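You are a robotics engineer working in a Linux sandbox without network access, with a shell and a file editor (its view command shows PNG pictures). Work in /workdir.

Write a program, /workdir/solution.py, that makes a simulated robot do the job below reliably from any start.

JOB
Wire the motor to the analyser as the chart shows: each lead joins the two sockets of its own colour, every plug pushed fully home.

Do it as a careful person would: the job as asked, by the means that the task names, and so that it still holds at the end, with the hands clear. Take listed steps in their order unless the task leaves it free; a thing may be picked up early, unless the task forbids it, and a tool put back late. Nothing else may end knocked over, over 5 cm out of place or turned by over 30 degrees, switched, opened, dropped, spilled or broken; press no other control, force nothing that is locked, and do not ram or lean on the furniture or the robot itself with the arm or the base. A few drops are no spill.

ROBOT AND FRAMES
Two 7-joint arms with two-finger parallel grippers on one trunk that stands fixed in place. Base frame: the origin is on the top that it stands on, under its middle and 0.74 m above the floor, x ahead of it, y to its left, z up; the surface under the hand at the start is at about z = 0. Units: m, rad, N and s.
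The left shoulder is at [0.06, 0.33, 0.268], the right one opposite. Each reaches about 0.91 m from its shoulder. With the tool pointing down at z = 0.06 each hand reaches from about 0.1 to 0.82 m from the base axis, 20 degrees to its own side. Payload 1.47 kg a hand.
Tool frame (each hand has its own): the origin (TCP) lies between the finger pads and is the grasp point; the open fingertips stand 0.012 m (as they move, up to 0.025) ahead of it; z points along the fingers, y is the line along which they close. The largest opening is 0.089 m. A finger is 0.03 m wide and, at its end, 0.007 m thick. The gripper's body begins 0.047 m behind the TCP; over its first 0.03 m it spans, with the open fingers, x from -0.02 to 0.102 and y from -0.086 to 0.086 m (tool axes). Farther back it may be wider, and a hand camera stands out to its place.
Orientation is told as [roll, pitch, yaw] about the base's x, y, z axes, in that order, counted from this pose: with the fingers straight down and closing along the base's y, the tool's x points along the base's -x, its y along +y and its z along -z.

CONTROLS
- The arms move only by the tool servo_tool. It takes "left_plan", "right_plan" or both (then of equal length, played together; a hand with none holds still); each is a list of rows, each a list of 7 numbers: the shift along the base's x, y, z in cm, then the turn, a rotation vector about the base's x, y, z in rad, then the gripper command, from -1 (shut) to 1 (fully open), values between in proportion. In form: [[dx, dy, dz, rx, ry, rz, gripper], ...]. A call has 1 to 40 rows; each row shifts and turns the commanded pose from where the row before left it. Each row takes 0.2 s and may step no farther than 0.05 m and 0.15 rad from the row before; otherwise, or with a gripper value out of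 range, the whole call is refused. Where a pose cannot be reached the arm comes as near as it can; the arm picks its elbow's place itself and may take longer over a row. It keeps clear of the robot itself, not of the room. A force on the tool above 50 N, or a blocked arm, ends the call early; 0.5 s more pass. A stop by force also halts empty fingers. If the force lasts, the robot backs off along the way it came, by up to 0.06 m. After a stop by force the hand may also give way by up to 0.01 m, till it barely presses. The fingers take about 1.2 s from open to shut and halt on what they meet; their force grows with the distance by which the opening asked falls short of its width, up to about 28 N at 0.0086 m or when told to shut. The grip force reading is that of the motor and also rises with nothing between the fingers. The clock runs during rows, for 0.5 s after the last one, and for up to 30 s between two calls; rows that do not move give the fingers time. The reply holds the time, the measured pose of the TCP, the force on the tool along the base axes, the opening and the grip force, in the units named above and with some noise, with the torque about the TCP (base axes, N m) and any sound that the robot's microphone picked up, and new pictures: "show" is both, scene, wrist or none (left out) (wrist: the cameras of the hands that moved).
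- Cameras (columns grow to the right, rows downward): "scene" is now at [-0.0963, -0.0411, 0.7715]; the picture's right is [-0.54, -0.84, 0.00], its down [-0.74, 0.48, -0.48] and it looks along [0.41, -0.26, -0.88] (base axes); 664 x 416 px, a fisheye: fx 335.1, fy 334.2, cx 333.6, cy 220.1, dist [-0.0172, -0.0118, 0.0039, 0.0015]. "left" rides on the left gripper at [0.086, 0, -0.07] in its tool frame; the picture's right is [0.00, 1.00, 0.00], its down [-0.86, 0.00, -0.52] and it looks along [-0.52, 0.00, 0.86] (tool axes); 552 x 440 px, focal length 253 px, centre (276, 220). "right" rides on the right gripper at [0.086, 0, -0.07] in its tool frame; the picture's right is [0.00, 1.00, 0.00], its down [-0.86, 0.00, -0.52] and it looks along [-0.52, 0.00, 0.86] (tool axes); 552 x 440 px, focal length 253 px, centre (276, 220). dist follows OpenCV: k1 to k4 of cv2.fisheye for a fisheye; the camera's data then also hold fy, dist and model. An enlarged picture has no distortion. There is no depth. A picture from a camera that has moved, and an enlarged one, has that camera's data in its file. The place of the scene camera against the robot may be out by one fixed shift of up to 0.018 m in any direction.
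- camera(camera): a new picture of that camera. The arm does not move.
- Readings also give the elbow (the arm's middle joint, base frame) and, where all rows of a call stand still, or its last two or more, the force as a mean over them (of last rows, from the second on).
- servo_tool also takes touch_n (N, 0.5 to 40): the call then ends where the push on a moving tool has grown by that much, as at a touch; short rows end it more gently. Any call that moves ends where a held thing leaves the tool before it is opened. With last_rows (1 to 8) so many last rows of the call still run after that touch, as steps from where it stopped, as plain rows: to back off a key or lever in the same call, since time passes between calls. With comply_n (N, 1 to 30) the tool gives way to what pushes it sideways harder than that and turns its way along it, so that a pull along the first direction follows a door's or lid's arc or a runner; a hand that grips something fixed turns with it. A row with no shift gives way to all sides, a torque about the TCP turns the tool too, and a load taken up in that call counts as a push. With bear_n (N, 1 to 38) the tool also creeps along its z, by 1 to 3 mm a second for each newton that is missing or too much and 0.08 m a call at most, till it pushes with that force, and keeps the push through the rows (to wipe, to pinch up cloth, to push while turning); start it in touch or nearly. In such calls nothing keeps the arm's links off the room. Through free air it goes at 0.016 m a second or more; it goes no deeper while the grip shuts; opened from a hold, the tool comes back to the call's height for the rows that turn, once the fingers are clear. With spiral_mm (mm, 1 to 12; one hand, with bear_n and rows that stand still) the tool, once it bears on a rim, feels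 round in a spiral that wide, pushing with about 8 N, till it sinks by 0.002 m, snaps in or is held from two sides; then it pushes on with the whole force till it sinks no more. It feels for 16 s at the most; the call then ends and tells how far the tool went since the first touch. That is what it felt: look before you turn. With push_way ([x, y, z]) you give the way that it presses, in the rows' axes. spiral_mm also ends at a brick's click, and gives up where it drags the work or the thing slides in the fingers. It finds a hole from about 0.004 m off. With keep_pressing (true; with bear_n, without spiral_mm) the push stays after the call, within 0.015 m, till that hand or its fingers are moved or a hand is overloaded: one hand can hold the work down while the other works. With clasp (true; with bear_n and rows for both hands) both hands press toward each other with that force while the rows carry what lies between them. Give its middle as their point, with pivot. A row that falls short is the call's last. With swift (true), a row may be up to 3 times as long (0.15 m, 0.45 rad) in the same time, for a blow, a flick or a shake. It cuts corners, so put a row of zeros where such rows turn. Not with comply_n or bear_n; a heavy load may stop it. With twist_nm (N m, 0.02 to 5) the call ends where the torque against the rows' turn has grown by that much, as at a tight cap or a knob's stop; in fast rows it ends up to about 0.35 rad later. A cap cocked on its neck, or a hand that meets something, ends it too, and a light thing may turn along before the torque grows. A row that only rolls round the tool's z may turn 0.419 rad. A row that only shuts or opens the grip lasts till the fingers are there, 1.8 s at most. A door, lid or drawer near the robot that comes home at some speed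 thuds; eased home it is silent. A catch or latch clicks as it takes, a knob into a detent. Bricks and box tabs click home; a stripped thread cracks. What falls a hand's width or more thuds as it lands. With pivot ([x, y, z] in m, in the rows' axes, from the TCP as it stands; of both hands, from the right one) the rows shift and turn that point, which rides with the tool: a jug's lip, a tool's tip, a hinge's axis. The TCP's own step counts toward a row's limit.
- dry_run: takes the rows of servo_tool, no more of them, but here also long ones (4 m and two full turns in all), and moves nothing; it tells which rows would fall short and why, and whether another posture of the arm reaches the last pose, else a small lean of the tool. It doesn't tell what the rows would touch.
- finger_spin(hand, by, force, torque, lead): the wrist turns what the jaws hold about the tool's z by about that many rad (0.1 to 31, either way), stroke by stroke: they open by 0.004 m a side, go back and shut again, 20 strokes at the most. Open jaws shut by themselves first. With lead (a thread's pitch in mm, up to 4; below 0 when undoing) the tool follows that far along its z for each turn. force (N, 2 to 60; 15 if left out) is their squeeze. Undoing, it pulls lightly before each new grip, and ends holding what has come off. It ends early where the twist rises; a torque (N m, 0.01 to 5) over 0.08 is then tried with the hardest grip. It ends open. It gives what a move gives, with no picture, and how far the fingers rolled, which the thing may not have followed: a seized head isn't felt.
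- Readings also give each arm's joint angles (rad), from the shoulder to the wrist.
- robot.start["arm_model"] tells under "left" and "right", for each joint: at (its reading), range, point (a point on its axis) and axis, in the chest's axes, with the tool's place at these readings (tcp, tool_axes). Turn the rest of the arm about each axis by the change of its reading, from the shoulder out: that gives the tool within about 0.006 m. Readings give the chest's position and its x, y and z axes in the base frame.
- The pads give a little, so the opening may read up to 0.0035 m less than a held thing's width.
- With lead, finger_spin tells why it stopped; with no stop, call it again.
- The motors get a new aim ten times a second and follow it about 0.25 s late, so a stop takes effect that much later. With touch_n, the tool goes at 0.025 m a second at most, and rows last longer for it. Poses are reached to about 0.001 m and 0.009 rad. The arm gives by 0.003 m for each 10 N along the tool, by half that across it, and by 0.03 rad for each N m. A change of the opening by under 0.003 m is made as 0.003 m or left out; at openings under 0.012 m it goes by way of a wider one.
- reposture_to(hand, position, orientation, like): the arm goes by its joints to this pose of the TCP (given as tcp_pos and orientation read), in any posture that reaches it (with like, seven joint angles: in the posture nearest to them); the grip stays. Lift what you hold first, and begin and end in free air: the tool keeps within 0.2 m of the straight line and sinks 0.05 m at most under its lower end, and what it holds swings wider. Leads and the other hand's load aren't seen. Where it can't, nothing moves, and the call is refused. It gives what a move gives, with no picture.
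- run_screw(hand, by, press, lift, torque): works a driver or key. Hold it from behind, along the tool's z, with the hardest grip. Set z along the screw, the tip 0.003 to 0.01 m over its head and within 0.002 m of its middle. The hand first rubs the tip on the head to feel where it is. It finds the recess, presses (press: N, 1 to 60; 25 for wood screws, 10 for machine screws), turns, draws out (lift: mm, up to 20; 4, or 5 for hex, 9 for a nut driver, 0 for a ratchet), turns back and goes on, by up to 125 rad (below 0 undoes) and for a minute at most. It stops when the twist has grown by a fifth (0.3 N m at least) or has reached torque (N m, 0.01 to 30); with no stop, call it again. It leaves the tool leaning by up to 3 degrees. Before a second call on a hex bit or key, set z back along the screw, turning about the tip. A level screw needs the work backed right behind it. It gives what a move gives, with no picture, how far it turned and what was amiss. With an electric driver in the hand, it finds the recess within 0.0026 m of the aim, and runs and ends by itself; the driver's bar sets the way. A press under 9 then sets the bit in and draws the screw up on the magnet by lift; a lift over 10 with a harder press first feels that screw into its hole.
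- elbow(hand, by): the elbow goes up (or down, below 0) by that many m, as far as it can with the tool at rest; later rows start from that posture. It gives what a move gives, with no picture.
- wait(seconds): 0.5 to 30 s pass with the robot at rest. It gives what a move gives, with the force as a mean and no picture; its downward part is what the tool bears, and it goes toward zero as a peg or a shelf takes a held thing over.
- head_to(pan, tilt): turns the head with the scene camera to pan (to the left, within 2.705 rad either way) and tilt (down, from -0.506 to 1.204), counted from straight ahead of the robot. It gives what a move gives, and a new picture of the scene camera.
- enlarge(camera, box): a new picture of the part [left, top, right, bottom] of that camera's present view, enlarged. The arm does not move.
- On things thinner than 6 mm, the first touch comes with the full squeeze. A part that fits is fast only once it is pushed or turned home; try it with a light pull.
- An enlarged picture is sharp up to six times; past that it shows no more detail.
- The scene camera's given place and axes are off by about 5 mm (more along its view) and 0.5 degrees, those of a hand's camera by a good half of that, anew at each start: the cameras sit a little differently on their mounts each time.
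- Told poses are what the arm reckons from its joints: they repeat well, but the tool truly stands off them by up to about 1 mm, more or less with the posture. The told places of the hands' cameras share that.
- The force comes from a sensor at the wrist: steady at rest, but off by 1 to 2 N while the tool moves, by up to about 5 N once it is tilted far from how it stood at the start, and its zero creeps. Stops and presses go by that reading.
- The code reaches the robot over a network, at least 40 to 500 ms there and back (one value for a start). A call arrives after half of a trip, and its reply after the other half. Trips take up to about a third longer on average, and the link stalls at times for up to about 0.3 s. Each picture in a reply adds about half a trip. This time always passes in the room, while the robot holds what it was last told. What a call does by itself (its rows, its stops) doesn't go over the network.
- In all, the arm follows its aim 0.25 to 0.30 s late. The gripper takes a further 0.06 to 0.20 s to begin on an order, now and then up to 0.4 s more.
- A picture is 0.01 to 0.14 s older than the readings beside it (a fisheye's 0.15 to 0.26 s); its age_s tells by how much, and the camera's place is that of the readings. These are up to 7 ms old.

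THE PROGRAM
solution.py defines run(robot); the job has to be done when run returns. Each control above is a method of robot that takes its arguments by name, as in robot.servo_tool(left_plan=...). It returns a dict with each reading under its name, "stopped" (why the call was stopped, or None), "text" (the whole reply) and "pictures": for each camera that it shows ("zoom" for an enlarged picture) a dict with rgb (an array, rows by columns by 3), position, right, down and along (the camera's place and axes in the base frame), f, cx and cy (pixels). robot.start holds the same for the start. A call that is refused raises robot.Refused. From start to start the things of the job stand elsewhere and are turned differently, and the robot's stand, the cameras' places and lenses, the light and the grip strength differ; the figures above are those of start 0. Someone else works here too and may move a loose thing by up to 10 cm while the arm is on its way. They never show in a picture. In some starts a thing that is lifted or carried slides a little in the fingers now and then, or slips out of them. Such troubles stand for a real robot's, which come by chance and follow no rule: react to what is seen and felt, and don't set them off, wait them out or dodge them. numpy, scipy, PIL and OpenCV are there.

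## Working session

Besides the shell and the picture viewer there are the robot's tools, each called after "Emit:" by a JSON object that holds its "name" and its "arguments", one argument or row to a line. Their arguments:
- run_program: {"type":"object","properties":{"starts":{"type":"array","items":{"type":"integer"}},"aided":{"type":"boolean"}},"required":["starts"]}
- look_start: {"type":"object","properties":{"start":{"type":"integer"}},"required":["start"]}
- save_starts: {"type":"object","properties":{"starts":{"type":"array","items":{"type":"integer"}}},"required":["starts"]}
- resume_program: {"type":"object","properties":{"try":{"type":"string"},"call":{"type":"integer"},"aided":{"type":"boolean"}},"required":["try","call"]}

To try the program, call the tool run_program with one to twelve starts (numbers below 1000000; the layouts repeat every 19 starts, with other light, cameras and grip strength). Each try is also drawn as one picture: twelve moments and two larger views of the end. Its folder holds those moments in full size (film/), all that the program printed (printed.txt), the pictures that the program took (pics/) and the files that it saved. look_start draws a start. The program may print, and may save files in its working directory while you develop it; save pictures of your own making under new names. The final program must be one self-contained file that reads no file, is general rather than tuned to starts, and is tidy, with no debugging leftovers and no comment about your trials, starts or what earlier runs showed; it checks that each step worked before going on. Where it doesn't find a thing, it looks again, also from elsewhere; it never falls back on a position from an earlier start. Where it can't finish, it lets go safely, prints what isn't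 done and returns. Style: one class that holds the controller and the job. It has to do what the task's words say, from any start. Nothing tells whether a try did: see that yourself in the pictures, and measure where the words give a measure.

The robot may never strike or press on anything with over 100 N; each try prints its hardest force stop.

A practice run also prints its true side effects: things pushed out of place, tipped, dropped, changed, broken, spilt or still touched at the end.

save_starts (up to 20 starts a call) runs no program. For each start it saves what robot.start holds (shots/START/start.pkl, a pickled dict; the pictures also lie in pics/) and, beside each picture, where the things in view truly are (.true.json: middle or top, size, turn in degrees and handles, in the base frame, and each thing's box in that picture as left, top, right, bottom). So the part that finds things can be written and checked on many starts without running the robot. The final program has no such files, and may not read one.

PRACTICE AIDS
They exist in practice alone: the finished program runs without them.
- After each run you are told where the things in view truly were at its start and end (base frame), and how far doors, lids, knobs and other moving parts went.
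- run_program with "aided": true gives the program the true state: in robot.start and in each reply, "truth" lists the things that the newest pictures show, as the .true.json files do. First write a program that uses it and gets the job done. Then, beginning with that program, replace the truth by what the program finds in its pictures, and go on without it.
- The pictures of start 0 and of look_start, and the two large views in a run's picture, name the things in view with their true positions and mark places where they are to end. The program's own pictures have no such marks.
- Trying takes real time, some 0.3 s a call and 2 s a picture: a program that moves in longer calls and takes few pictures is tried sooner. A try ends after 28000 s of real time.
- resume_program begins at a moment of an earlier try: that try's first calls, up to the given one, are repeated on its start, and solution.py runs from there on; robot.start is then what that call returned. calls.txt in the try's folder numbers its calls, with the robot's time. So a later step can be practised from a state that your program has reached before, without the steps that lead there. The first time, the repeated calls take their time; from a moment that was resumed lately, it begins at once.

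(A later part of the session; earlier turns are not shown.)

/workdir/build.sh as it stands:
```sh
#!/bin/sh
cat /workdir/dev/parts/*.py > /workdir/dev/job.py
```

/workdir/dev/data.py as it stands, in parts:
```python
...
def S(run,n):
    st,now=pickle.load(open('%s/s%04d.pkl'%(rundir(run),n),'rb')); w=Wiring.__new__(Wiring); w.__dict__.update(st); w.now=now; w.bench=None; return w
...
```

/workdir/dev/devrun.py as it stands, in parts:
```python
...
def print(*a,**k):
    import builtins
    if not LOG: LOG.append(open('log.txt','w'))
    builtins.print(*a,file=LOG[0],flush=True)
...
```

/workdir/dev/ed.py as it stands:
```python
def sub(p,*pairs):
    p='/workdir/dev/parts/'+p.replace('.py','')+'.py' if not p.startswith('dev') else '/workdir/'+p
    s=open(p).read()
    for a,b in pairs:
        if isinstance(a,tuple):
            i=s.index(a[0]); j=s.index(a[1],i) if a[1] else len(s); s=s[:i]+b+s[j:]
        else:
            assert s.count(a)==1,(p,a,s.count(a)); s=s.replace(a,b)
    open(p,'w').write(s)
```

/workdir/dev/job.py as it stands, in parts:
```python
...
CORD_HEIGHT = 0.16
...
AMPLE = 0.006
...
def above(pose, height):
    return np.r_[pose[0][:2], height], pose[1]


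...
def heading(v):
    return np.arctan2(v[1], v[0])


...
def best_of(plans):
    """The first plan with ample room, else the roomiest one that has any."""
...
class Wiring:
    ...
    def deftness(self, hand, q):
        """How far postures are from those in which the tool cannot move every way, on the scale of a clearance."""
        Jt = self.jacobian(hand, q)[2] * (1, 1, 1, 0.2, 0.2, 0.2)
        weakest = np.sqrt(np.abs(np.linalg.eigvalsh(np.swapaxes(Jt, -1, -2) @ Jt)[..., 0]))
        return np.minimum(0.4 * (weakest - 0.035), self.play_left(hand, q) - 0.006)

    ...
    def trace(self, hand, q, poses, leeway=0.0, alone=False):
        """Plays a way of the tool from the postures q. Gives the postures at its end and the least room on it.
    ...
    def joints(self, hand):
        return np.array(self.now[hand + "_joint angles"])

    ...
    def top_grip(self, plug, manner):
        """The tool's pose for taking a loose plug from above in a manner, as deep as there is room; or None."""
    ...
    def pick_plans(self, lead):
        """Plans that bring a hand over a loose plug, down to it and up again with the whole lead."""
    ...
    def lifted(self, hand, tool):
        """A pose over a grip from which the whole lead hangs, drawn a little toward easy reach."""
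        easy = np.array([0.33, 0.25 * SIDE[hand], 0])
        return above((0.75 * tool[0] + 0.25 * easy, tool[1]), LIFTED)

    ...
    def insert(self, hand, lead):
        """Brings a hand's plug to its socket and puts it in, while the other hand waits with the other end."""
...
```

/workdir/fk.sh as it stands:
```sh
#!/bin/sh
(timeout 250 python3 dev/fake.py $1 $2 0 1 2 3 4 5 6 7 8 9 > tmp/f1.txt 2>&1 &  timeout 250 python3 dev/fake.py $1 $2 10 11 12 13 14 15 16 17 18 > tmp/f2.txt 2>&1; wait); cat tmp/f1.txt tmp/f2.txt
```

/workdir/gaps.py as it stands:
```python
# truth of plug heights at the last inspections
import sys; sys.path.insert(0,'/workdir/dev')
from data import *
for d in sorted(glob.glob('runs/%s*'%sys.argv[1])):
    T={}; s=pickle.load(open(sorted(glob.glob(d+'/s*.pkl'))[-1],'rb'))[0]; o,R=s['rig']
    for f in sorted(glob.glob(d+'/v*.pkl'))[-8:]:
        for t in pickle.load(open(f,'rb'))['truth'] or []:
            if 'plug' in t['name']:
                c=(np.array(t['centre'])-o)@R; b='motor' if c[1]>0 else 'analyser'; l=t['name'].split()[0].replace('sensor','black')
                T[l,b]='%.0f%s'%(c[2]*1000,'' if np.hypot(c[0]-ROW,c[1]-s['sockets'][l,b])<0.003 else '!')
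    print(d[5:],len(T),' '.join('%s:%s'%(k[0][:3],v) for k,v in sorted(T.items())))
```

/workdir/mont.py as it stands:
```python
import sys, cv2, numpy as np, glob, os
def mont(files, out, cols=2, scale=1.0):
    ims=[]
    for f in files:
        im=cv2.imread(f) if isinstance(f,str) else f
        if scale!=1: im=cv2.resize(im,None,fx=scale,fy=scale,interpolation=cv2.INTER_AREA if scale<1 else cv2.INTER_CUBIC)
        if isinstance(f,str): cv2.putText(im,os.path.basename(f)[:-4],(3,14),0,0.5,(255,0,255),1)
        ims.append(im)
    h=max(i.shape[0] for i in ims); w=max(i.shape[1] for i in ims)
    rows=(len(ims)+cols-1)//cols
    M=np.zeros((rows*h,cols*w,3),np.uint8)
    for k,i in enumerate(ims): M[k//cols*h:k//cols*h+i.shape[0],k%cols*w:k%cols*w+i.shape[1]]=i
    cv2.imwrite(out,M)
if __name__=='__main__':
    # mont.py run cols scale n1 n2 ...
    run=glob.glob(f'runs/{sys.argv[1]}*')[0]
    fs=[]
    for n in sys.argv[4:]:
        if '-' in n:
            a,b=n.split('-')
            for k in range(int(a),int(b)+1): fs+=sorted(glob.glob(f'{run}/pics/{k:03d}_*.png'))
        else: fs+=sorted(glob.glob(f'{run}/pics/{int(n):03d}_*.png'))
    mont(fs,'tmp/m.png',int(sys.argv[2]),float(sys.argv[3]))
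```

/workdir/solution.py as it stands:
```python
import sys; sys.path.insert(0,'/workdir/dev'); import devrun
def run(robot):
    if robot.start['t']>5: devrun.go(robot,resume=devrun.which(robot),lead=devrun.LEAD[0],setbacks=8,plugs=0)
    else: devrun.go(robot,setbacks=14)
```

```bash
cd /workdir; cp dev/final_a.py solution.py; python3 gaps.py 072; for d in runs/072*; do echo $d; grep "FAIL\|touch 6\|touch 8\|touch 15\|touch 20\|pop\|thud\|UNPL\|RAKED\|end " $d/log.txt | cut -c1-170; grep GAPS $d/log.txt | tail -2; done
```

```text
072_start210 8 bla:57 bla:57 blu:54 blu:54 ora:54 ora:54 yel:54 yel:54
072_start211 8 bla:57 bla:57 blu:54 blu:54 ora:54 ora:54 yel:54 yel:54
072_start212 8 bla:57 bla:57 blu:54 blu:54 ora:54 ora:54 yel:54 yel:54
072_start213 8 bla:57 bla:57 blu:54 blu:54 ora:54 ora:54 yel:54 yel:54
072_start215 8 bla:57 bla:57 blu:54 blu:54 ora:54 ora:54 yel:54 yel:54
072_start216 8 bla:57 bla:57 blu:54 blu:54 ora:54 ora:54 yel:54 yel:54
072_start217 8 bla:57 bla:57 blu:54 blu:54 ora:54 ora:54 yel:54 yel:54
072_start221 8 bla:57 bla:57 blu:54 blu:54 ora:54 ora:54 yel:54 yel:54
072_start223 8 bla:57 bla:57 blu:54 blu:54 ora:54 ora:54 yel:54 yel:54
072_start224 8 bla:57 bla:57 blu:54 blu:54 ora:54 ora:54 yel:54 yel:54
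072_start225 8 bla:57 bla:57 blu:54 blu:54 ora:54 ora:54 yel:54 yel:54
072_start228 8 bla:57 bla:57 blu:54 blu:54 ora:54 ora:54 yel:54 yel:54
runs/072_start210
#926 t1623 end 8 {'black': 0, 'yellow': 0, 'blue': 0, 'orange': 0}
#917 t1615 GAPS left bla 0.0(0.26) yel 0.0(0.28) blu 0.0(0.10) ora 0.0(0.26)
#921 t1621 GAPS right bla 0.0(0.18) yel 0.0(0.22) blu 0.0(0.26) ora 0.0(0.28)
runs/072_start211
#1004 t1768 end 8 {'black': 0, 'yellow': 0, 'blue': 0, 'orange': 0}
#994 t1755 GAPS left bla 0.0(0.27) yel 0.0(0.31) ora 0.0(0.31) blu 0.0(0.15)
#999 t1766 GAPS right bla 0.0(0.29) yel 0.0(0.32) ora 0.0(0.25) blu 0.0(0.33)
runs/072_start212
#778 t1386 FAIL Run the orange plug is not seen hanging at the catching place ['advance:1905', 'catch:1552', 'present:1504']
#857 t1535 FAIL Run the orange plug is caught askew ['advance:1905', 'catch:1572']
#943 t1690 FAIL Run the orange plug is caught askew ['advance:1905', 'catch:1572']
#1025 t1835 FAIL Run the orange plug is caught askew ['advance:1905', 'catch:1572']
#1270 t2243 end 8 {'black': 0, 'yellow': 0, 'blue': 0, 'orange': 4}
#1261 t2235 GAPS left bla 0.0(0.22) yel 0.0(0.19) blu 0.0(0.09) ora 0.0(0.36)
#1265 t2242 GAPS right bla 0.0(0.17) yel 0.0(0.27) blu 0.0(0.25) ora 0.0(0.27)
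runs/072_start213
#1004 t1683 end 8 {'black': 0, 'yellow': 0, 'blue': 0, 'orange': 0}
#995 t1675 GAPS left bla 0.0(0.27) yel 0.0(0.32) blu 0.0(0.16) ora 0.0(0.31)
#999 t1682 GAPS right bla 0.0(0.22) yel 0.0(0.30) blu 0.0(0.27) ora 0.0(0.25)
runs/072_start215
#949 t1657 end 8 {'black': 0, 'yellow': 0, 'blue': 0, 'orange': 0}
#940 t1648 GAPS left bla 0.2(0.15) yel 0.0(0.27) blu 0.0(0.15) ora 0.0(0.28)
#944 t1655 GAPS right bla 0.0(0.24) yel 0.0(0.32) blu 0.0(0.33) ora 0.0(0.28)
runs/072_start216
#1045 t1918 end 8 {'black': 0, 'yellow': 0, 'blue': 0, 'orange': 0}
#1035 t1908 GAPS left bla 0.3(0.18) yel 0.0(0.31) blu 0.0(0.20) ora 0.0(0.34)
#1039 t1916 GAPS right bla 0.0(0.17) yel 0.0(0.22) blu 0.0(0.30) ora 0.0(0.23)
runs/072_start217
#116 t252 FAIL Run the fingers have not shut squarely on the hanging black plug ['advance:1905', 'catch:1568']
#1038 t1986 end 8 {'black': 1, 'yellow': 0, 'blue': 0, 'orange': 0}
#1028 t1977 GAPS left bla 0.0(0.15) yel 0.0(0.25) blu 0.0(0.24) ora 0.0(0.30)
#1032 t1984 GAPS right bla 0.0(0.17) yel 0.0(0.26) blu 0.0(0.14) ora 0.0(0.27)
runs/072_start221
#975 t2096   touch 6 [0.4243 0.0077 0.109 ] [-4.9 -2.1  0. ]
#991 t2124 end 8 {'black': 0, 'yellow': 0, 'blue': 0, 'orange': 0}
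#982 t2115 GAPS left bla 0.0(0.22) yel 0.0(0.26) blu 0.0(0.07) ora 0.0(0.23)
#986 t2122 GAPS right bla 0.0(0.23) yel 0.0(0.31) blu 0.0(0.29) ora 0.0(0.16)
runs/072_start223
#812 t1407 FAIL Run stopped in row 3 (right hand): the held thing left the tool; the commanded pose is now the measured one ['advance:1911', 'insert:1783', 'carry:1430', 
#1062 t1805 end 8 {'black': 0, 'yellow': 0, 'blue': 0, 'orange': 1}
#1053 t1798 GAPS left bla 0.0(0.21) yel 0.0(0.32) blu 0.0(0.14) ora 0.0(0.20)
#1057 t1804 GAPS right bla 0.0(0.23) yel 0.0(0.34) blu 0.0(0.11) ora 0.0(0.29)
runs/072_start224
#974 t1790 end 8 {'black': 0, 'yellow': 0, 'blue': 0, 'orange': 0}
#965 t1782 GAPS left blu 0.3(0.16) bla 0.2(0.23) yel 0.0(0.20) ora 0.0(0.26)
#969 t1788 GAPS right blu 0.0(0.09) bla 0.0(0.14) yel 0.0(0.20) ora 0.0(0.17)
runs/072_start225
#292 t497 FAIL Run the arm's way is not free ['advance:1905', 'catch:1552', 'present:1495', 'carry:1430', 'glide:909']
#297 t500 FAIL Run the arm's way is not free ['advance:1905', 'catch:1552', 'present:1495', 'carry:1430', 'glide:909']
#302 t504 FAIL Run the arm's way is not free ['advance:1905', 'catch:1552', 'present:1495', 'carry:1430', 'glide:909']
#1087 t1852 end 8 {'black': 0, 'yellow': 3, 'blue': 0, 'orange': 0}
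#1078 t1844 GAPS left bla 0.0(0.22) blu 0.0(0.14) ora 0.0(0.34) yel 0.0(0.20)
#1082 t1851 GAPS right bla 0.0(0.21) blu 0.0(0.22) ora 0.0(0.34) yel 0.0(0.29)
runs/072_start228
#82 t164 FAIL Run the arm's way is not free ['together:1446', 'carry:1430', 'glide:909']
#92 t175 FAIL Ref it found no way there; nothing moved ['advance:1905', 'catch:1552', 'present:1497', 'get_ready:1378', 'travel:957', 'reposture:940', 'reposture:940', 'r
#1044 t1794 end 8 {'black': 0, 'yellow': 0, 'blue': 1, 'orange': 0}
#1035 t1785 GAPS left blu 0.0(0.17) bla 0.0(0.21) yel 0.0(0.25) ora 0.0(0.31)
#1039 t1793 GAPS right blu 0.0(0.22) bla 0.0(0.13) yel 0.2(0.27) ora 0.0(0.27)
```

```bash
cd /workdir; grep -h -B2 " IN " runs/072_start21[01]/log.txt | grep -v "^--" | cut -c1-260 | head -50
```

```text
#144 t266   press 18 True z0 77.3 0.0:0,-1,6 0.0:-0,0,8 0.0:-1,-2,12 -0.2:-2,-1,14 -0.4:-1,-1,15 -4.1:0,-0,10 -4.2:-1,-0,12 -4.2:-1,-2,17 -4.2:-2,-2,20 -4.1:2,1,6
#154 t279   press 18 True z0 78.4 0.0:-1,1,3 0.0:-1,0,6 -0.1:-2,-0,9 -0.2:-2,-1,13 -0.4:-2,-2,16 -0.5:-3,-1,19 -0.4:-0,2,5
#155 t279 IN ('black', 'analyser') | err [0.9 0.3 0.5] true yaw0 tilt89
#210 t377   press 18 True z0 79.1 0.0:-0,0,6 0.0:0,-1,8 0.0:-0,2,11 -0.1:-1,1,13 -0.3:-1,1,15 -4.1:-0,0,9 -4.3:-1,1,13 -4.4:-1,2,16 -4.4:-2,3,19 -4.3:0,-1,6
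#221 t392   press 18 True z0 78.6 0.0:-2,-2,3 0.0:-2,1,8 0.0:-3,2,11 -0.1:-3,1,13 -0.1:-2,1,15 -0.2:-3,2,18 -0.2:-3,3,20 -0.2:-1,-1,7
#222 t392 IN ('black', 'motor') | err [ 0.2 -0.2  0.5] true yaw1 tilt89
#375 t669   press 18 True z0 78.6 0.0:-0,-0,4 0.0:0,0,6 -0.1:-0,1,9 -0.2:-1,2,14 -3.3:-0,-1,8 -4.2:-0,-1,9 -4.2:-1,2,12 -4.2:-2,0,15 -4.6:-3,1,20 -4.5:1,-2,3
#386 t683   press 18 True z0 79.0 0.0:-1,-1,3 0.0:-1,-0,6 -0.1:-2,0,9 -0.2:-2,1,12 -0.2:-2,0,16 -1.0:-3,0,17 -2.0:-3,0,17 -2.0:0,-2,5
#387 t683 IN ('yellow', 'motor') | err [0.5 0.3 0. ] true yaw-33 tilt89
#439 t774   press 18 True z0 78.6 0.0:1,-0,4 0.0:-0,-1,7 0.0:-1,1,10 -0.3:-1,-1,13 -0.6:-1,0,14 -3.9:0,1,8 -4.9:0,-1,10 -5.0:-2,0,13 -5.0:-2,-0,18 -4.9:1,2,4
#449 t788   press 18 True z0 79.1 0.0:-1,1,4 0.0:-1,0,7 0.0:-2,-0,10 -0.1:-2,-1,15 -0.2:-3,-2,18 -0.2:-4,-0,21 -0.1:2,2,2
#450 t788 IN ('yellow', 'analyser') | err [ 0.6 -0.7  0. ] true yaw0 tilt90
#600 t1066   press 18 True z0 79.0 0.0:-0,0,3 0.0:-1,1,6 0.0:-2,1,10 0.0:-1,-0,11 -0.2:-1,2,14 -3.4:-0,-1,8 -4.2:-1,-1,9 -4.3:-2,2,15 -4.3:-2,1,18 -4.3:-2,1,20 -4.2:2,-1,5
#610 t1079   press 18 True z0 78.2 0.0:-0,-1,3 0.0:-1,-0,6 -0.1:-2,0,10 -0.1:-1,1,12 -0.1:-2,0,18 -0.2:-3,1,21 -0.1:1,-2,3
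#611 t1079 IN ('blue', 'motor') | err [1.2 0.3 0. ] true yaw45 tilt90
#674 t1184   press 30 True z0 84.0 0.0:-1,-0,3 0.0:-1,-1,6 -0.1:-2,-2,9 -0.4:-3,-0,10 -0.9:-2,-0,12 -1.6:-2,-1,14 -5.4:-1,0,8 -5.5:-1,0,10 -5.5:-2,-0,13 -5.5:-2,-1,15 -5.6:-3,-2,21 -5.5:1,1,4
#684 t1197   press 18 True z0 78.7 0.0:-1,1,3 0.1:-2,0,6 0.1:-2,-0,11 0.0:-2,-1,14 0.0:-3,0,17 -0.1:-2,-2,20 0.0:1,2,5
#685 t1197 IN ('blue', 'analyser') | err [ 1.3 -0.7  0. ] true yaw0 tilt90
#833 t1473   press 18 True z0 79.7 0.0:-0,0,4 0.0:0,-0,6 0.0:-2,-1,10 0.0:-1,-1,12 -0.3:-2,-2,14 -3.4:0,1,8 -4.5:-0,-1,9 -4.5:-1,0,15 -4.6:-2,0,18 -5.2:-2,0,19 -5.1:2,2,2
#843 t1485   press 18 True z0 80.0 0.0:-1,0,3 0.0:-2,-0,6 -0.1:-1,-1,12 -0.2:-2,-1,14 -0.2:-3,0,17 -0.3:-4,-0,20 -0.2:-1,2,5
#844 t1485 IN ('orange', 'analyser') | err [ 0.9 -0.7  0. ] true yaw-24 tilt89
#896 t1576   press 18 True z0 80.9 0.0:-0,-0,6 -0.1:-1,0,9 -0.1:-1,-0,11 -0.2:-2,2,14 -3.4:-1,-1,8 -4.1:-1,-1,9 -4.1:-2,2,12 -4.1:-2,1,16 -4.1:-2,2,19 -4.1:1,-1,5
#906 t1589   press 18 True z0 78.1 0.0:-1,-0,3 0.0:-1,0,6 0.0:-1,1,8 -0.1:-1,-0,10 -0.2:-2,1,16 -0.2:-3,2,19 -0.1:-0,-1,5
#907 t1589 IN ('orange', 'motor') | err [0.8 0.3 0. ] true yaw1 tilt89
#186 t356   press 18 True z0 78.3 0.0:0,0,4 0.0:-0,-1,7 0.0:-1,-1,10 0.0:-2,-0,12 -0.2:-2,-1,14 -3.2:0,1,8 -4.4:0,0,9 -4.5:-1,-2,12 -4.5:-1,-1,14 -4.6:-2,-2,19 -4.6:1,1,5
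#196 t369   press 18 True z0 78.3 0.0:-1,0,3 -0.1:-1,-1,6 -0.1:-2,0,9 -0.1:-2,-1,14 -0.1:-2,-1,16 -0.2:-3,-2,19 -0.1:0,1,5
#197 t369 IN ('black', 'analyser') | err [-0.9 -0.1  0.5] true yaw10 tilt90
#252 t470   press 18 True z0 77.8 0.0:0,-0,5 0.0:-0,1,8 0.0:-1,-0,10 -0.1:-1,0,13 -4.4:-0,1,8 -4.5:-1,-0,10 -4.6:-1,0,13 -4.6:-1,1,15 -4.6:-1,2,18 -4.8:-2,2,21 -4.7:1,-1,8
#262 t483   press 18 True z0 77.6 0.0:-0,-3,2 -0.1:-1,-2,5 -0.1:-2,1,9 -0.2:-3,0,13 -0.2:-2,1,16 -0.3:-3,2,18 -0.2:0,-2,5
#263 t483 IN ('black', 'motor') | err [-0.9 -0.4  0.5] true yaw9 tilt90
#413 t762   press 18 True z0 80.4 0.0:0,0,4 0.0:-1,-0,7 0.0:-0,-1,9 -0.3:-1,0,13 -0.5:-1,-2,15 -1.7:-2,0,13 -4.6:-0,1,10 -4.7:-1,-2,14 -4.7:-2,-1,17 -4.7:-2,-1,20 -4.7:0,1,6
#423 t775   press 18 True z0 78.3 0.0:-1,-1,3 -0.1:-2,-2,10 -0.1:-2,-2,12 -0.1:-2,-1,14 -0.2:-3,-1,17 -0.2:-2,-2,19 -0.2:1,1,4
#424 t775 IN ('yellow', 'analyser') | err [-1.2 -0.3 -0. ] true yaw-24 tilt89
#480 t871   press 18 True z0 79.2 0.0:0,-0,4 0.0:1,1,6 0.0:0,1,9 -0.2:-1,1,14 -3.4:0,-1,8 -4.0:0,1,8 -4.2:-2,0,12 -4.2:-1,1,15 -4.3:-2,1,18 -4.3:-2,2,20 -4.2:1,-1,7
#490 t884   press 18 True z0 77.9 0.0:-1,-0,3 0.0:-1,0,6 0.0:-1,1,9 -0.1:-2,0,14 -0.1:-3,1,17 -0.2:-4,1,20 -0.2:-0,-2,5
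#491 t884 IN ('yellow', 'motor') | err [-1.7  0.3 -0. ] true yaw11 tilt89
#652 t1177   press 30 True z0 84.1 0.0:-0,0,3 -0.1:-1,1,6 -0.4:-0,1,8 -1.0:-1,2,10 -1.7:-1,2,13 -1.9:-2,1,14 -5.1:-1,-0,8 -6.1:-1,-0,9 -6.1:-1,0,11 -6.2:-3,2,17 -6.2:-2,2,20 -6.2:1,-1,5
#662 t1190   press 18 True z0 79.1 0.0:-1,-3,3 -0.1:-2,0,10 -0.2:-1,1,12 -0.2:-2,-0,14 -0.2:-3,0,17 -0.3:-3,1,20 -0.2:1,-2,5
#663 t1190 IN ('orange', 'motor') | err [-1.   0.7 -0. ] true yaw52 tilt90
#718 t1286   press 18 True z0 79.2 0.0:0,-0,4 0.0:-1,-1,10 0.0:-1,0,12 -0.4:-1,-2,14 -3.7:0,1,8 -4.7:-1,1,9 -4.7:-0,-1,12 -4.7:-1,-0,15 -4.7:-2,-0,17 -4.8:-3,-1,23 -4.7:2,1,3
#728 t1299   press 18 True z0 80.4 0.0:-1,0,3 0.0:-2,-1,9 0.0:-3,-1,12 0.0:-2,0,14 -0.1:-3,0,17 -0.1:-4,-0,19 0.0:-0,1,6
#729 t1299 IN ('orange', 'analyser') | err [-0.5  0.  -0. ] true yaw12 tilt90
#893 t1595   press 30 True z0 84.4 0.0:-1,0,3 -0.3:-1,1,5 -0.9:-1,-1,7 -1.6:-1,1,10 -2.3:-2,0,11 -2.5:-2,0,14 -5.4:-0,-1,8 -6.4:-0,-1,8 -6.6:0,-1,10 -6.7:-2,-0,14 -6.7:-2,3,20 -6.6:3,0,2
#903 t1607   press 18 True z0 79.7 0.0:-0,0,3 0.0:-1,1,6 -0.1:-2,1,9 -0.2:-3,2,12 -0.2:-2,0,14 -0.3:-4,1,20 -0.2:0,-2,2
#904 t1607 IN ('blue', 'motor') | err [-1.3  1.  -0. ] true yaw50 tilt90
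#974 t1720   press 30 True z0 84.3 0.0:-0,-1,3 -0.1:-1,-1,6 -0.5:-2,-1,8 -0.9:-2,-1,13 -0.9:-2,-1,13 -1.2:-2,-1,16 -1.8:-2,-2,18 -3.3:-1,-2,18 -3.5:-3,-1,21 -7.4:1,1,12 -7.4:-1,-1,16 -7.5:-2,-0,18 -7.4:2,3,4
#984 t1733   press 18 True z0 77.6 0.0:-0,1,3 0.0:-1,-0,6 -0.1:-3,-1,11 -0.1:-3,-0,14 0.1:-2,-0,16 0.1:-3,-1,19 0.1:0,2,5
#985 t1733 IN ('blue', 'analyser') | err [-0.9 -0.7 -0. ] true yaw5 tilt89
```

```bash
cd /workdir; grep -v "press\|peck\|look " runs/072_start225/log.txt | awk '{n=substr($1,2)+0} n>=270 && n<=325' | cut -c1-250; echo; grep -v "press\|peck\|look " runs/072_start228/log.txt | awk '{n=substr($1,2)+0} n>=15 && n<=125' | cut -c1-330
```

```text
#271 t462 GAPS right bla 0.0(0.18)
#272 t464 == 
#274 t464 stock bla0 yel2 blu2 ora2 0.8s
#277 t466 == yellow
#282 t475 spot [0.2020 0.3638 0.0068] h162 t1.3 r8 [0.79 0.63] | err [0.5 0.7 1. ] true yaw162 tilt0
#288 t493 PICKED yellow [3.14 0.35 0.03] [('right', 0.0129)]
#289 t494 == yellow
#292 t497 SWUNG right [ 1.23  1.13 -0.05  0.42  0.39  1.61 -1.6 ] [ 1.23  1.13 -0.05  0.42  0.39  1.61 -1.6 ]
#292 t497   blocked jump:-13@0.1 [ 1.23  1.13 -0.05  0.42  0.39  1.61 -1.6 ]
#292 t497 FAIL Run the arm's way is not free ['advance:1905', 'catch:1552', 'present:1495', 'carry:1430', 'glide:909']
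#294 t498 == yellow
#297 t500 SWUNG right [ 1.23  1.13 -0.05  0.42  0.39  1.61 -1.6 ] [ 1.23  1.13 -0.05  0.42  0.39  1.61 -1.6 ]
#297 t500   blocked jump:-13@0.1 [ 1.23  1.13 -0.05  0.42  0.39  1.61 -1.6 ]
#297 t500 FAIL Run the arm's way is not free ['advance:1905', 'catch:1552', 'present:1495', 'carry:1430', 'glide:909']
#299 t502 == yellow
#302 t504 SWUNG right [ 1.23  1.13 -0.05  0.42  0.39  1.61 -1.6 ] [ 1.23  1.13 -0.05  0.42  0.39  1.61 -1.6 ]
#302 t504   blocked jump:-13@0.1 [ 1.23  1.13 -0.05  0.42  0.39  1.61 -1.6 ]
#302 t504 FAIL Run the arm's way is not free ['advance:1905', 'catch:1552', 'present:1495', 'carry:1430', 'glide:909']
#304 t505 == yellow
   #305 refused reposture_to it found no way there; nothing moved {'hand': 'right', 'position': [0.282, 0.008, 0.318], 'orientation': [0.145, -0.583, -1.521], 'like': [1.544, 0.119, -0.349, 1.677, -0.339, 1.818, -0.482]} [[0.475, -0.195, -0.428, 1.7,
   #308 STRAYED [ 2.06 -1.08 -0.45  1.66 -0.62  2.42  2.55] [1.456, -0.845, -0.473, 1.728, -0.421, 2.155, 2.086]
#314 t538 PUT DOWN
#322 t554 GAPS left bla 0.0(0.19)

#18 t28 == 
#20 t28 stock bla2c yel2 blu2 ora2 1.2s
#21 t30 == blue
#25 t36 spot [0.2379 -0.1869 0.0069] h171 t-0.7 r4 [0.83 0.74] | err [-0.2 -1.4  0.8] true yaw171 tilt0
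#31 t54 PICKED blue [3.14 0.   0.03] [('left', 0.0127)]
#32 t56 == blue
#47 t93 hanging [-21. -19.  15.] tilt36 to-27 x151 [0.78 0.79 0.79] | err [ 0.8  2.2 -0.7] true yaw238 tilt54
#48 t95 turning 0.00 -> 0.40
#59 t120 hanging [-12. -23.  16.] tilt37 to-1 x179 [0.72 0.82 0.66] | err [ 0.1  2.7 -0.5] true yaw265 tilt54
#66 t134 close [0. 0. 0.] [0.65] flat0.00 | err [ 0.1  2.7 -0.5] true yaw265 tilt54
#70 t140 CAUGHT right w0.0135 [-10.9 0.0 31.1] b35.0 | err [ 0.2  2.5 -1. ] true yaw-85 tilt90
#71 t141 == blue
#82 t164 SWUNG right [ 2.55 -0.26 -1.34  1.18  3.06 -1.65 -0.47] [ 2.57 -0.28 -1.32  1.19  3.03 -1.65 -0.45]
#82 t164   blocked q1:-80@1.0 [ 2.57 -0.28 -1.32  1.19  3.03 -1.65 -0.45]
#82 t164 FAIL Run the arm's way is not free ['together:1446', 'carry:1430', 'glide:909']
#86 t168 HANDED left
#87 t169 == blue
   #90 refused reposture_to it found no way there; nothing moved {'hand': 'right', 'position': [0.442, 0.032, 0.865], 'orientation': [-2.744, -1.057, -2.416], 'like': [2.104, -0.407, -0.882, 1.357, 1.461, 0.064, 1.149]} [[0.51, -0.201, -0.463, 1.7, -0.098, 1.651, 1.794], [2.567, -0.281, -1.319, 1.187, 3.028, -1.651, -0.447]]
   #91 refused reposture_to it found no way there; nothing moved {'hand': 'right', 'position': [0.442, 0.032, 0.865], 'orientation': [-2.744, -1.057, -2.416], 'like': [2.104, -0.407, -0.882, 1.357, 1.461, 0.064, 1.149]} [[0.51, -0.204, -0.459, 1.703, -0.099, 1.648, 1.796], [2.321, -0.344, -1.089, 1.283, 2.238, -0.787, 0.363]]
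   #92 refused reposture_to it found no way there; nothing moved {'hand': 'right', 'position': [0.442, 0.032, 0.865], 'orientation': [-2.744, -1.057, -2.416], 'like': [2.104, -0.407, -0.882, 1.357, 1.461, 0.064, 1.149]} [[0.51, -0.204, -0.461, 1.703, -0.099, 1.648, 1.796], [2.208, -0.379, -0.979, 1.328, 1.836, -0.36, 0.77]]
#92 t175 FAIL Ref it found no way there; nothing moved ['advance:1905', 'catch:1552', 'present:1497', 'get_ready:1378', 'travel:957', 'reposture:940', 'reposture:940', 'reposture:935']
#94 t176 == blue
   #96 refused reposture_to it found no way there; nothing moved {'hand': 'right', 'position': [0.309, 0.088, 0.846], 'orientation': [-1.757, -0.817, -2.868], 'like': [1.978, -0.381, -0.813, 1.354, 0.879, 0.702, 1.408]} [[0.51, -0.204, -0.459, 1.703, -0.099, 1.648, 1.796], [2.208, -0.379, -0.979, 1.328, 1.836, -0.36, 0.77]]
   #96 refused reposture_to it found no way there; nothing moved {'hand': 'right', 'position': [0.422, 0.045, 0.876], 'orientation': [-2.425, -0.935, -2.69], 'like': [2.093, -0.38, -0.896, 1.341, 1.358, 0.171, 1.089]} [[0.51, -0.204, -0.459, 1.703, -0.099, 1.648, 1.796], [2.208, -0.379, -0.979, 1.328, 1.836, -0.36, 0.77]]
```

```bash
cd /workdir; cat > tmp/a.py <<'E'
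import sys; sys.path.insert(0,'/workdir/dev')
from data import *
w=S('072_start225',277); w.troubles=(RuntimeError,)
print([ (p[0].round(3),np.degrees(heading(p[1][:,2])).round()) for p,v in w.loose['yellow']])
for p in islice(w.pick_plans('yellow'),24):
    tool=w.top_grip(p.plug,p.manner)
    q,up=w.trace(p.hand,p.start,[above(tool,CORD_HEIGHT+0.04),w.lifted(p.hand,tool)])
    print(p.hand,np.round(p.manner,2),round(p.room,4),p.plug[0].round(3),p.start.round(2),w.deftness(p.hand,q).round(4),w.deftness(p.hand,p.start).round(4))
for d in sorted(glob.glob('runs/06[3-9]*')+glob.glob('runs/072*')):
    if not os.path.exists(d+'/joints.txt'): continue
    L=[(int(l.split()[0]),json.loads(l.split(' ',2)[2])) for l in open(d+'/joints.txt')]
    bad=[n for n,j in L if min(j[0][5],j[4][5])<0 or max(abs(j[0][4]),abs(j[4][4]))>2.2]
    if bad: print(d,len(bad),bad[0],bad[-1])
print(w.limits['right'])
E
python3 tmp/a.py; grep "^28[0-9] \|^29[0-2] " runs/072_start225/joints.txt | python3 -c "
import sys,json
for l in sys.stdin:
    a=l.split(' ',2); j=json.loads(a[2]); print(a[0],a[1],j[4],j[5])"
```

```text
[(array([0.188, 0.323, 0.008]), np.float64(164.0)), (array([0.201, 0.363, 0.007]), np.float64(146.0))]
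right [3.14 0.35 0.03] 0.0091 [0.201 0.363 0.007] [ 1.35  0.82 -0.21  0.99  0.51  1.3  -1.47] [0.007] 0.0038
right [ 0.   -0.35  0.03] 0.0091 [0.201 0.363 0.007] [ 1.38  0.83 -0.27  0.98  0.56  1.31  1.65] [0.0067] 0.0038
right [3.14 0.35 0.02] 0.0091 [0.201 0.363 0.007] [ 1.35  0.82 -0.21  0.99  0.51  1.3  -1.47] [0.007] 0.0038
right [ 0.   -0.35  0.02] 0.0091 [0.201 0.363 0.007] [ 1.38  0.83 -0.27  0.98  0.56  1.31  1.65] [0.0067] 0.0038
right [3.14 0.7  0.02] 0.0112 [0.201 0.363 0.007] [ 1.03  0.76  0.18  1.19  0.63  1.15 -1.65] [0.0133] 0.0094
right [ 0.   -0.7   0.02] 0.0049 [0.201 0.363 0.007] [1.07 0.76 0.12 1.19 0.67 1.16 1.47] [0.0133] 0.0095
right [3.14 0.7  0.03] 0.0112 [0.201 0.363 0.007] [ 1.03  0.76  0.18  1.19  0.63  1.15 -1.65] [0.0133] 0.0094
right [ 0.   -0.7   0.03] 0.0049 [0.201 0.363 0.007] [1.07 0.76 0.12 1.19 0.67 1.16 1.47] [0.0133] 0.0095
left [3.14 0.35 0.02] 0.0027 [0.188 0.323 0.008] [-0.28 -0.93  0.36  2.77  0.16  1.6   2.74] [0.0335] 0.0309
left [ 0.   -0.35  0.02] 0.0023 [0.188 0.323 0.008] [ 2.38  1.17 -2.43  2.74  0.4   1.73 -0.8 ] [0.037] 0.0305
left [3.14 0.7  0.02] 0.003 [0.188 0.323 0.008] [ 2.17  0.89 -2.13  2.56  0.3   1.8   2.42] [0.031] 0.0273
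left [ 0.   -0.7   0.02] 0.0045 [0.188 0.323 0.008] [ 0.66 -0.49 -0.43  2.57 -0.16  1.73  0.1 ] [0.0383] 0.0332
left [3.14 0.35 0.03] 0.0014 [0.201 0.363 0.007] [ 2.36  1.18 -2.44  2.77  0.33  1.62  2.02] [0.036] 0.0295
left [ 0.   -0.35  0.03] 0.0013 [0.201 0.363 0.007] [ 2.37  1.17 -2.45  2.77  0.32  1.61 -1.11] [0.0359] 0.0294
left [3.14 0.35 0.02] 0.0014 [0.201 0.363 0.007] [ 2.36  1.18 -2.44  2.77  0.33  1.62  2.02] [0.036] 0.0295
left [ 0.   -0.35  0.02] 0.0013 [0.201 0.363 0.007] [ 2.37  1.17 -2.45  2.77  0.32  1.61 -1.11] [0.0359] 0.0294
left [ 0.   -0.35  0.03] 0.0023 [0.188 0.323 0.008] [ 2.38  1.17 -2.43  2.74  0.4   1.73 -0.8 ] [0.037] 0.0305
left [3.14 0.35 0.03] 0.0027 [0.188 0.323 0.008] [-0.28 -0.93  0.36  2.77  0.16  1.6   2.74] [0.0335] 0.0309
left [3.14 0.7  0.02] 0.0025 [0.201 0.363 0.007] [ 2.27  0.9  -2.16  2.62  0.18  1.66  2.21] [0.0311] 0.0265
left [ 0.   -0.7   0.02] 0.001 [0.201 0.363 0.007] [ 2.28  0.89 -2.17  2.62  0.17  1.66 -0.92] [0.0309] 0.0262
left [3.14 0.7  0.03] 0.0025 [0.201 0.363 0.007] [ 2.27  0.9  -2.16  2.62  0.18  1.66  2.21] [0.0311] 0.0265
left [ 0.   -0.7   0.03] 0.001 [0.201 0.363 0.007] [ 2.28  0.89 -2.17  2.62  0.17  1.66 -0.92] [0.0309] 0.0262
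left [3.14 0.7  0.03] 0.003 [0.188 0.323 0.008] [ 2.17  0.89 -2.13  2.56  0.3   1.8   2.42] [0.031] 0.0273
left [ 0.   -0.7   0.03] 0.0045 [0.188 0.323 0.008] [ 0.66 -0.49 -0.43  2.57 -0.16  1.73  0.1 ] [0.0383] 0.0332
runs/064_start140 15 713 750
runs/064_start141 61 98 165
runs/064_start144 72 332 410
runs/072_start217 73 148 227
runs/072_start228 30 61 97
[[-3.0543  3.0543]
 [-1.65    1.65  ]
 [-3.0543  3.0543]
 [-0.0524  3.1591]
 [-3.0543  3.0543]
 [-1.6581  3.1067]
 [-3.0543  3.0543]]
280 reposture_to [1.051, 0.192, -0.117, 1.588, -0.089, 1.705, -0.271] [0.3429, 0.0174, 0.2946]
281 reposture_to [1.319, 0.817, -0.152, 0.986, 0.471, 1.288, -1.456] [0.2168, 0.3528, 0.2002]
283 servo_tool [1.26, 1.009, -0.086, 0.749, 0.428, 1.41, -1.681] [0.2213, 0.3572, 0.1581]
284 servo_tool [1.258, 1.117, -0.047, 0.885, 0.424, 1.185, -1.761] [0.2211, 0.3574, 0.0401]
285 servo_tool [1.258, 1.129, -0.044, 0.888, 0.424, 1.169, -1.766] [0.2207, 0.3572, 0.0303]
286 servo_tool [1.257, 1.131, -0.044, 0.885, 0.424, 1.171, -1.766] [0.2217, 0.3571, 0.0303]
287 servo_tool [1.26, 1.031, -0.079, 0.749, 0.422, 1.398, -1.691] [0.2206, 0.3575, 0.143]
288 servo_tool [1.23, 1.129, -0.047, 0.415, 0.391, 1.614, -1.604] [0.2199, 0.3565, 0.1997]
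289 wait [1.23, 1.129, -0.047, 0.417, 0.391, 1.611, -1.595] [0.2197, 0.3576, 0.1997]
291 servo_tool [1.23, 1.129, -0.047, 0.415, 0.391, 1.611, -1.595] [0.2197, 0.3576, 0.1999]
292 reposture_to [1.23, 1.129, -0.047, 0.415, 0.391, 1.611, -1.595] [0.2197, 0.3576, 0.1998]
```

```bash
cd /workdir/dev; python3 - <<'E'
from ed import sub
sub('55_plan',("self.deftness(hand, starts[best]) > 0\n","self.deftness(hand, starts[best]) > AMPLE\n"))
sub('05_things',("AMPLE = 0.006\n","# Room to spare with which a plan is taken without looking for a better one.\nAMPLE = 0.006\n"))
E
cd ..; ./build.sh; awk 'length>120' dev/job.py; cat > tmp/b.py <<'E'
import sys; sys.path.insert(0,'/workdir/dev')
from data import *
for run,n in (('069_start1023',235),('072_start225',277)):
    w=S(run,n); w.troubles=(RuntimeError,)
    t=time.time(); p=best_of(islice(w.pick_plans('yellow'),20)); print(p.hand,p.manner,p.room,p.plug[0],p.start,time.time()-t)
E
python3 tmp/b.py; ./fk.sh 3 0 2>&1 | tail -19; cp dev/job.py dev/final_b.py; cp dev/final_b.py solution.py
```

```text
right (0, -0.35, 0.032) 0.014282889626960595 [0.1871 0.3255 0.0067] [ 1.2957  0.6244 -0.0745  1.2998  0.4191  1.1668  1.6493] 3.404043674468994
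right (3.141592653589793, 0.7, 0.023) 0.011190685276570623 [0.201  0.3631 0.0072] [ 1.0273  0.7588  0.1814  1.1931  0.6262  1.1471 -1.651 ] 1.2120130062103271
1 in 8 calls 350 far 0.308 big 1.2 11s [10, 10, 10, 10]
2 in 8 calls 342 far 0.302 big 1.9 9s [10, 10, 10, 10]
3 in 8 calls 337 far 0.309 big 1.6 10s [10, 10, 10, 10]
4 in 8 calls 360 far 0.300 big 1.2 10s [10, 10, 10, 10]
5 in 8 calls 367 far 0.302 big 1.5 12s [10, 10, 10, 10]
6 in 8 calls 373 far 0.300 big 1.5 12s [10, 10, 10, 10]
7 in 8 calls 342 far 0.293 big 1.5 11s [7, 10, 10, 7]
8 in 8 calls 342 far 0.299 big 1.1 9s [4, 10, 10, 4]
9 in 8 calls 349 far 0.301 big 2.1 11s [10, 10, 10, 10]
10 in 8 calls 357 far 0.294 big 1.4 11s [10, 10, 10, 10]
11 in 8 calls 366 far 0.294 big 1.2 11s [10, 10, 10, 7]
12 in 8 calls 367 far 0.300 big 1.7 11s [10, 10, 10, 10]
13 in 8 calls 382 far 0.296 big 1.3 11s [10, 10, 10, 10]
     1 bla:the black plug is caught ask[catch]
14 in 8 calls 366 far 0.294 big 1.3 11s [10, 10, 10, 10]
15 in 8 calls 350 far 0.301 big 1.3 11s [10, 10, 10, 10]
16 in 8 calls 355 far 0.294 big 1.6 12s [10, 10, 10, 10]
17 in 8 calls 398 far 0.315 big 1.9 12s [10, 10, 10, 10]
18 in 8 calls 355 far 0.296 big 1.9 12s [10, 10, 10, 10]
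```

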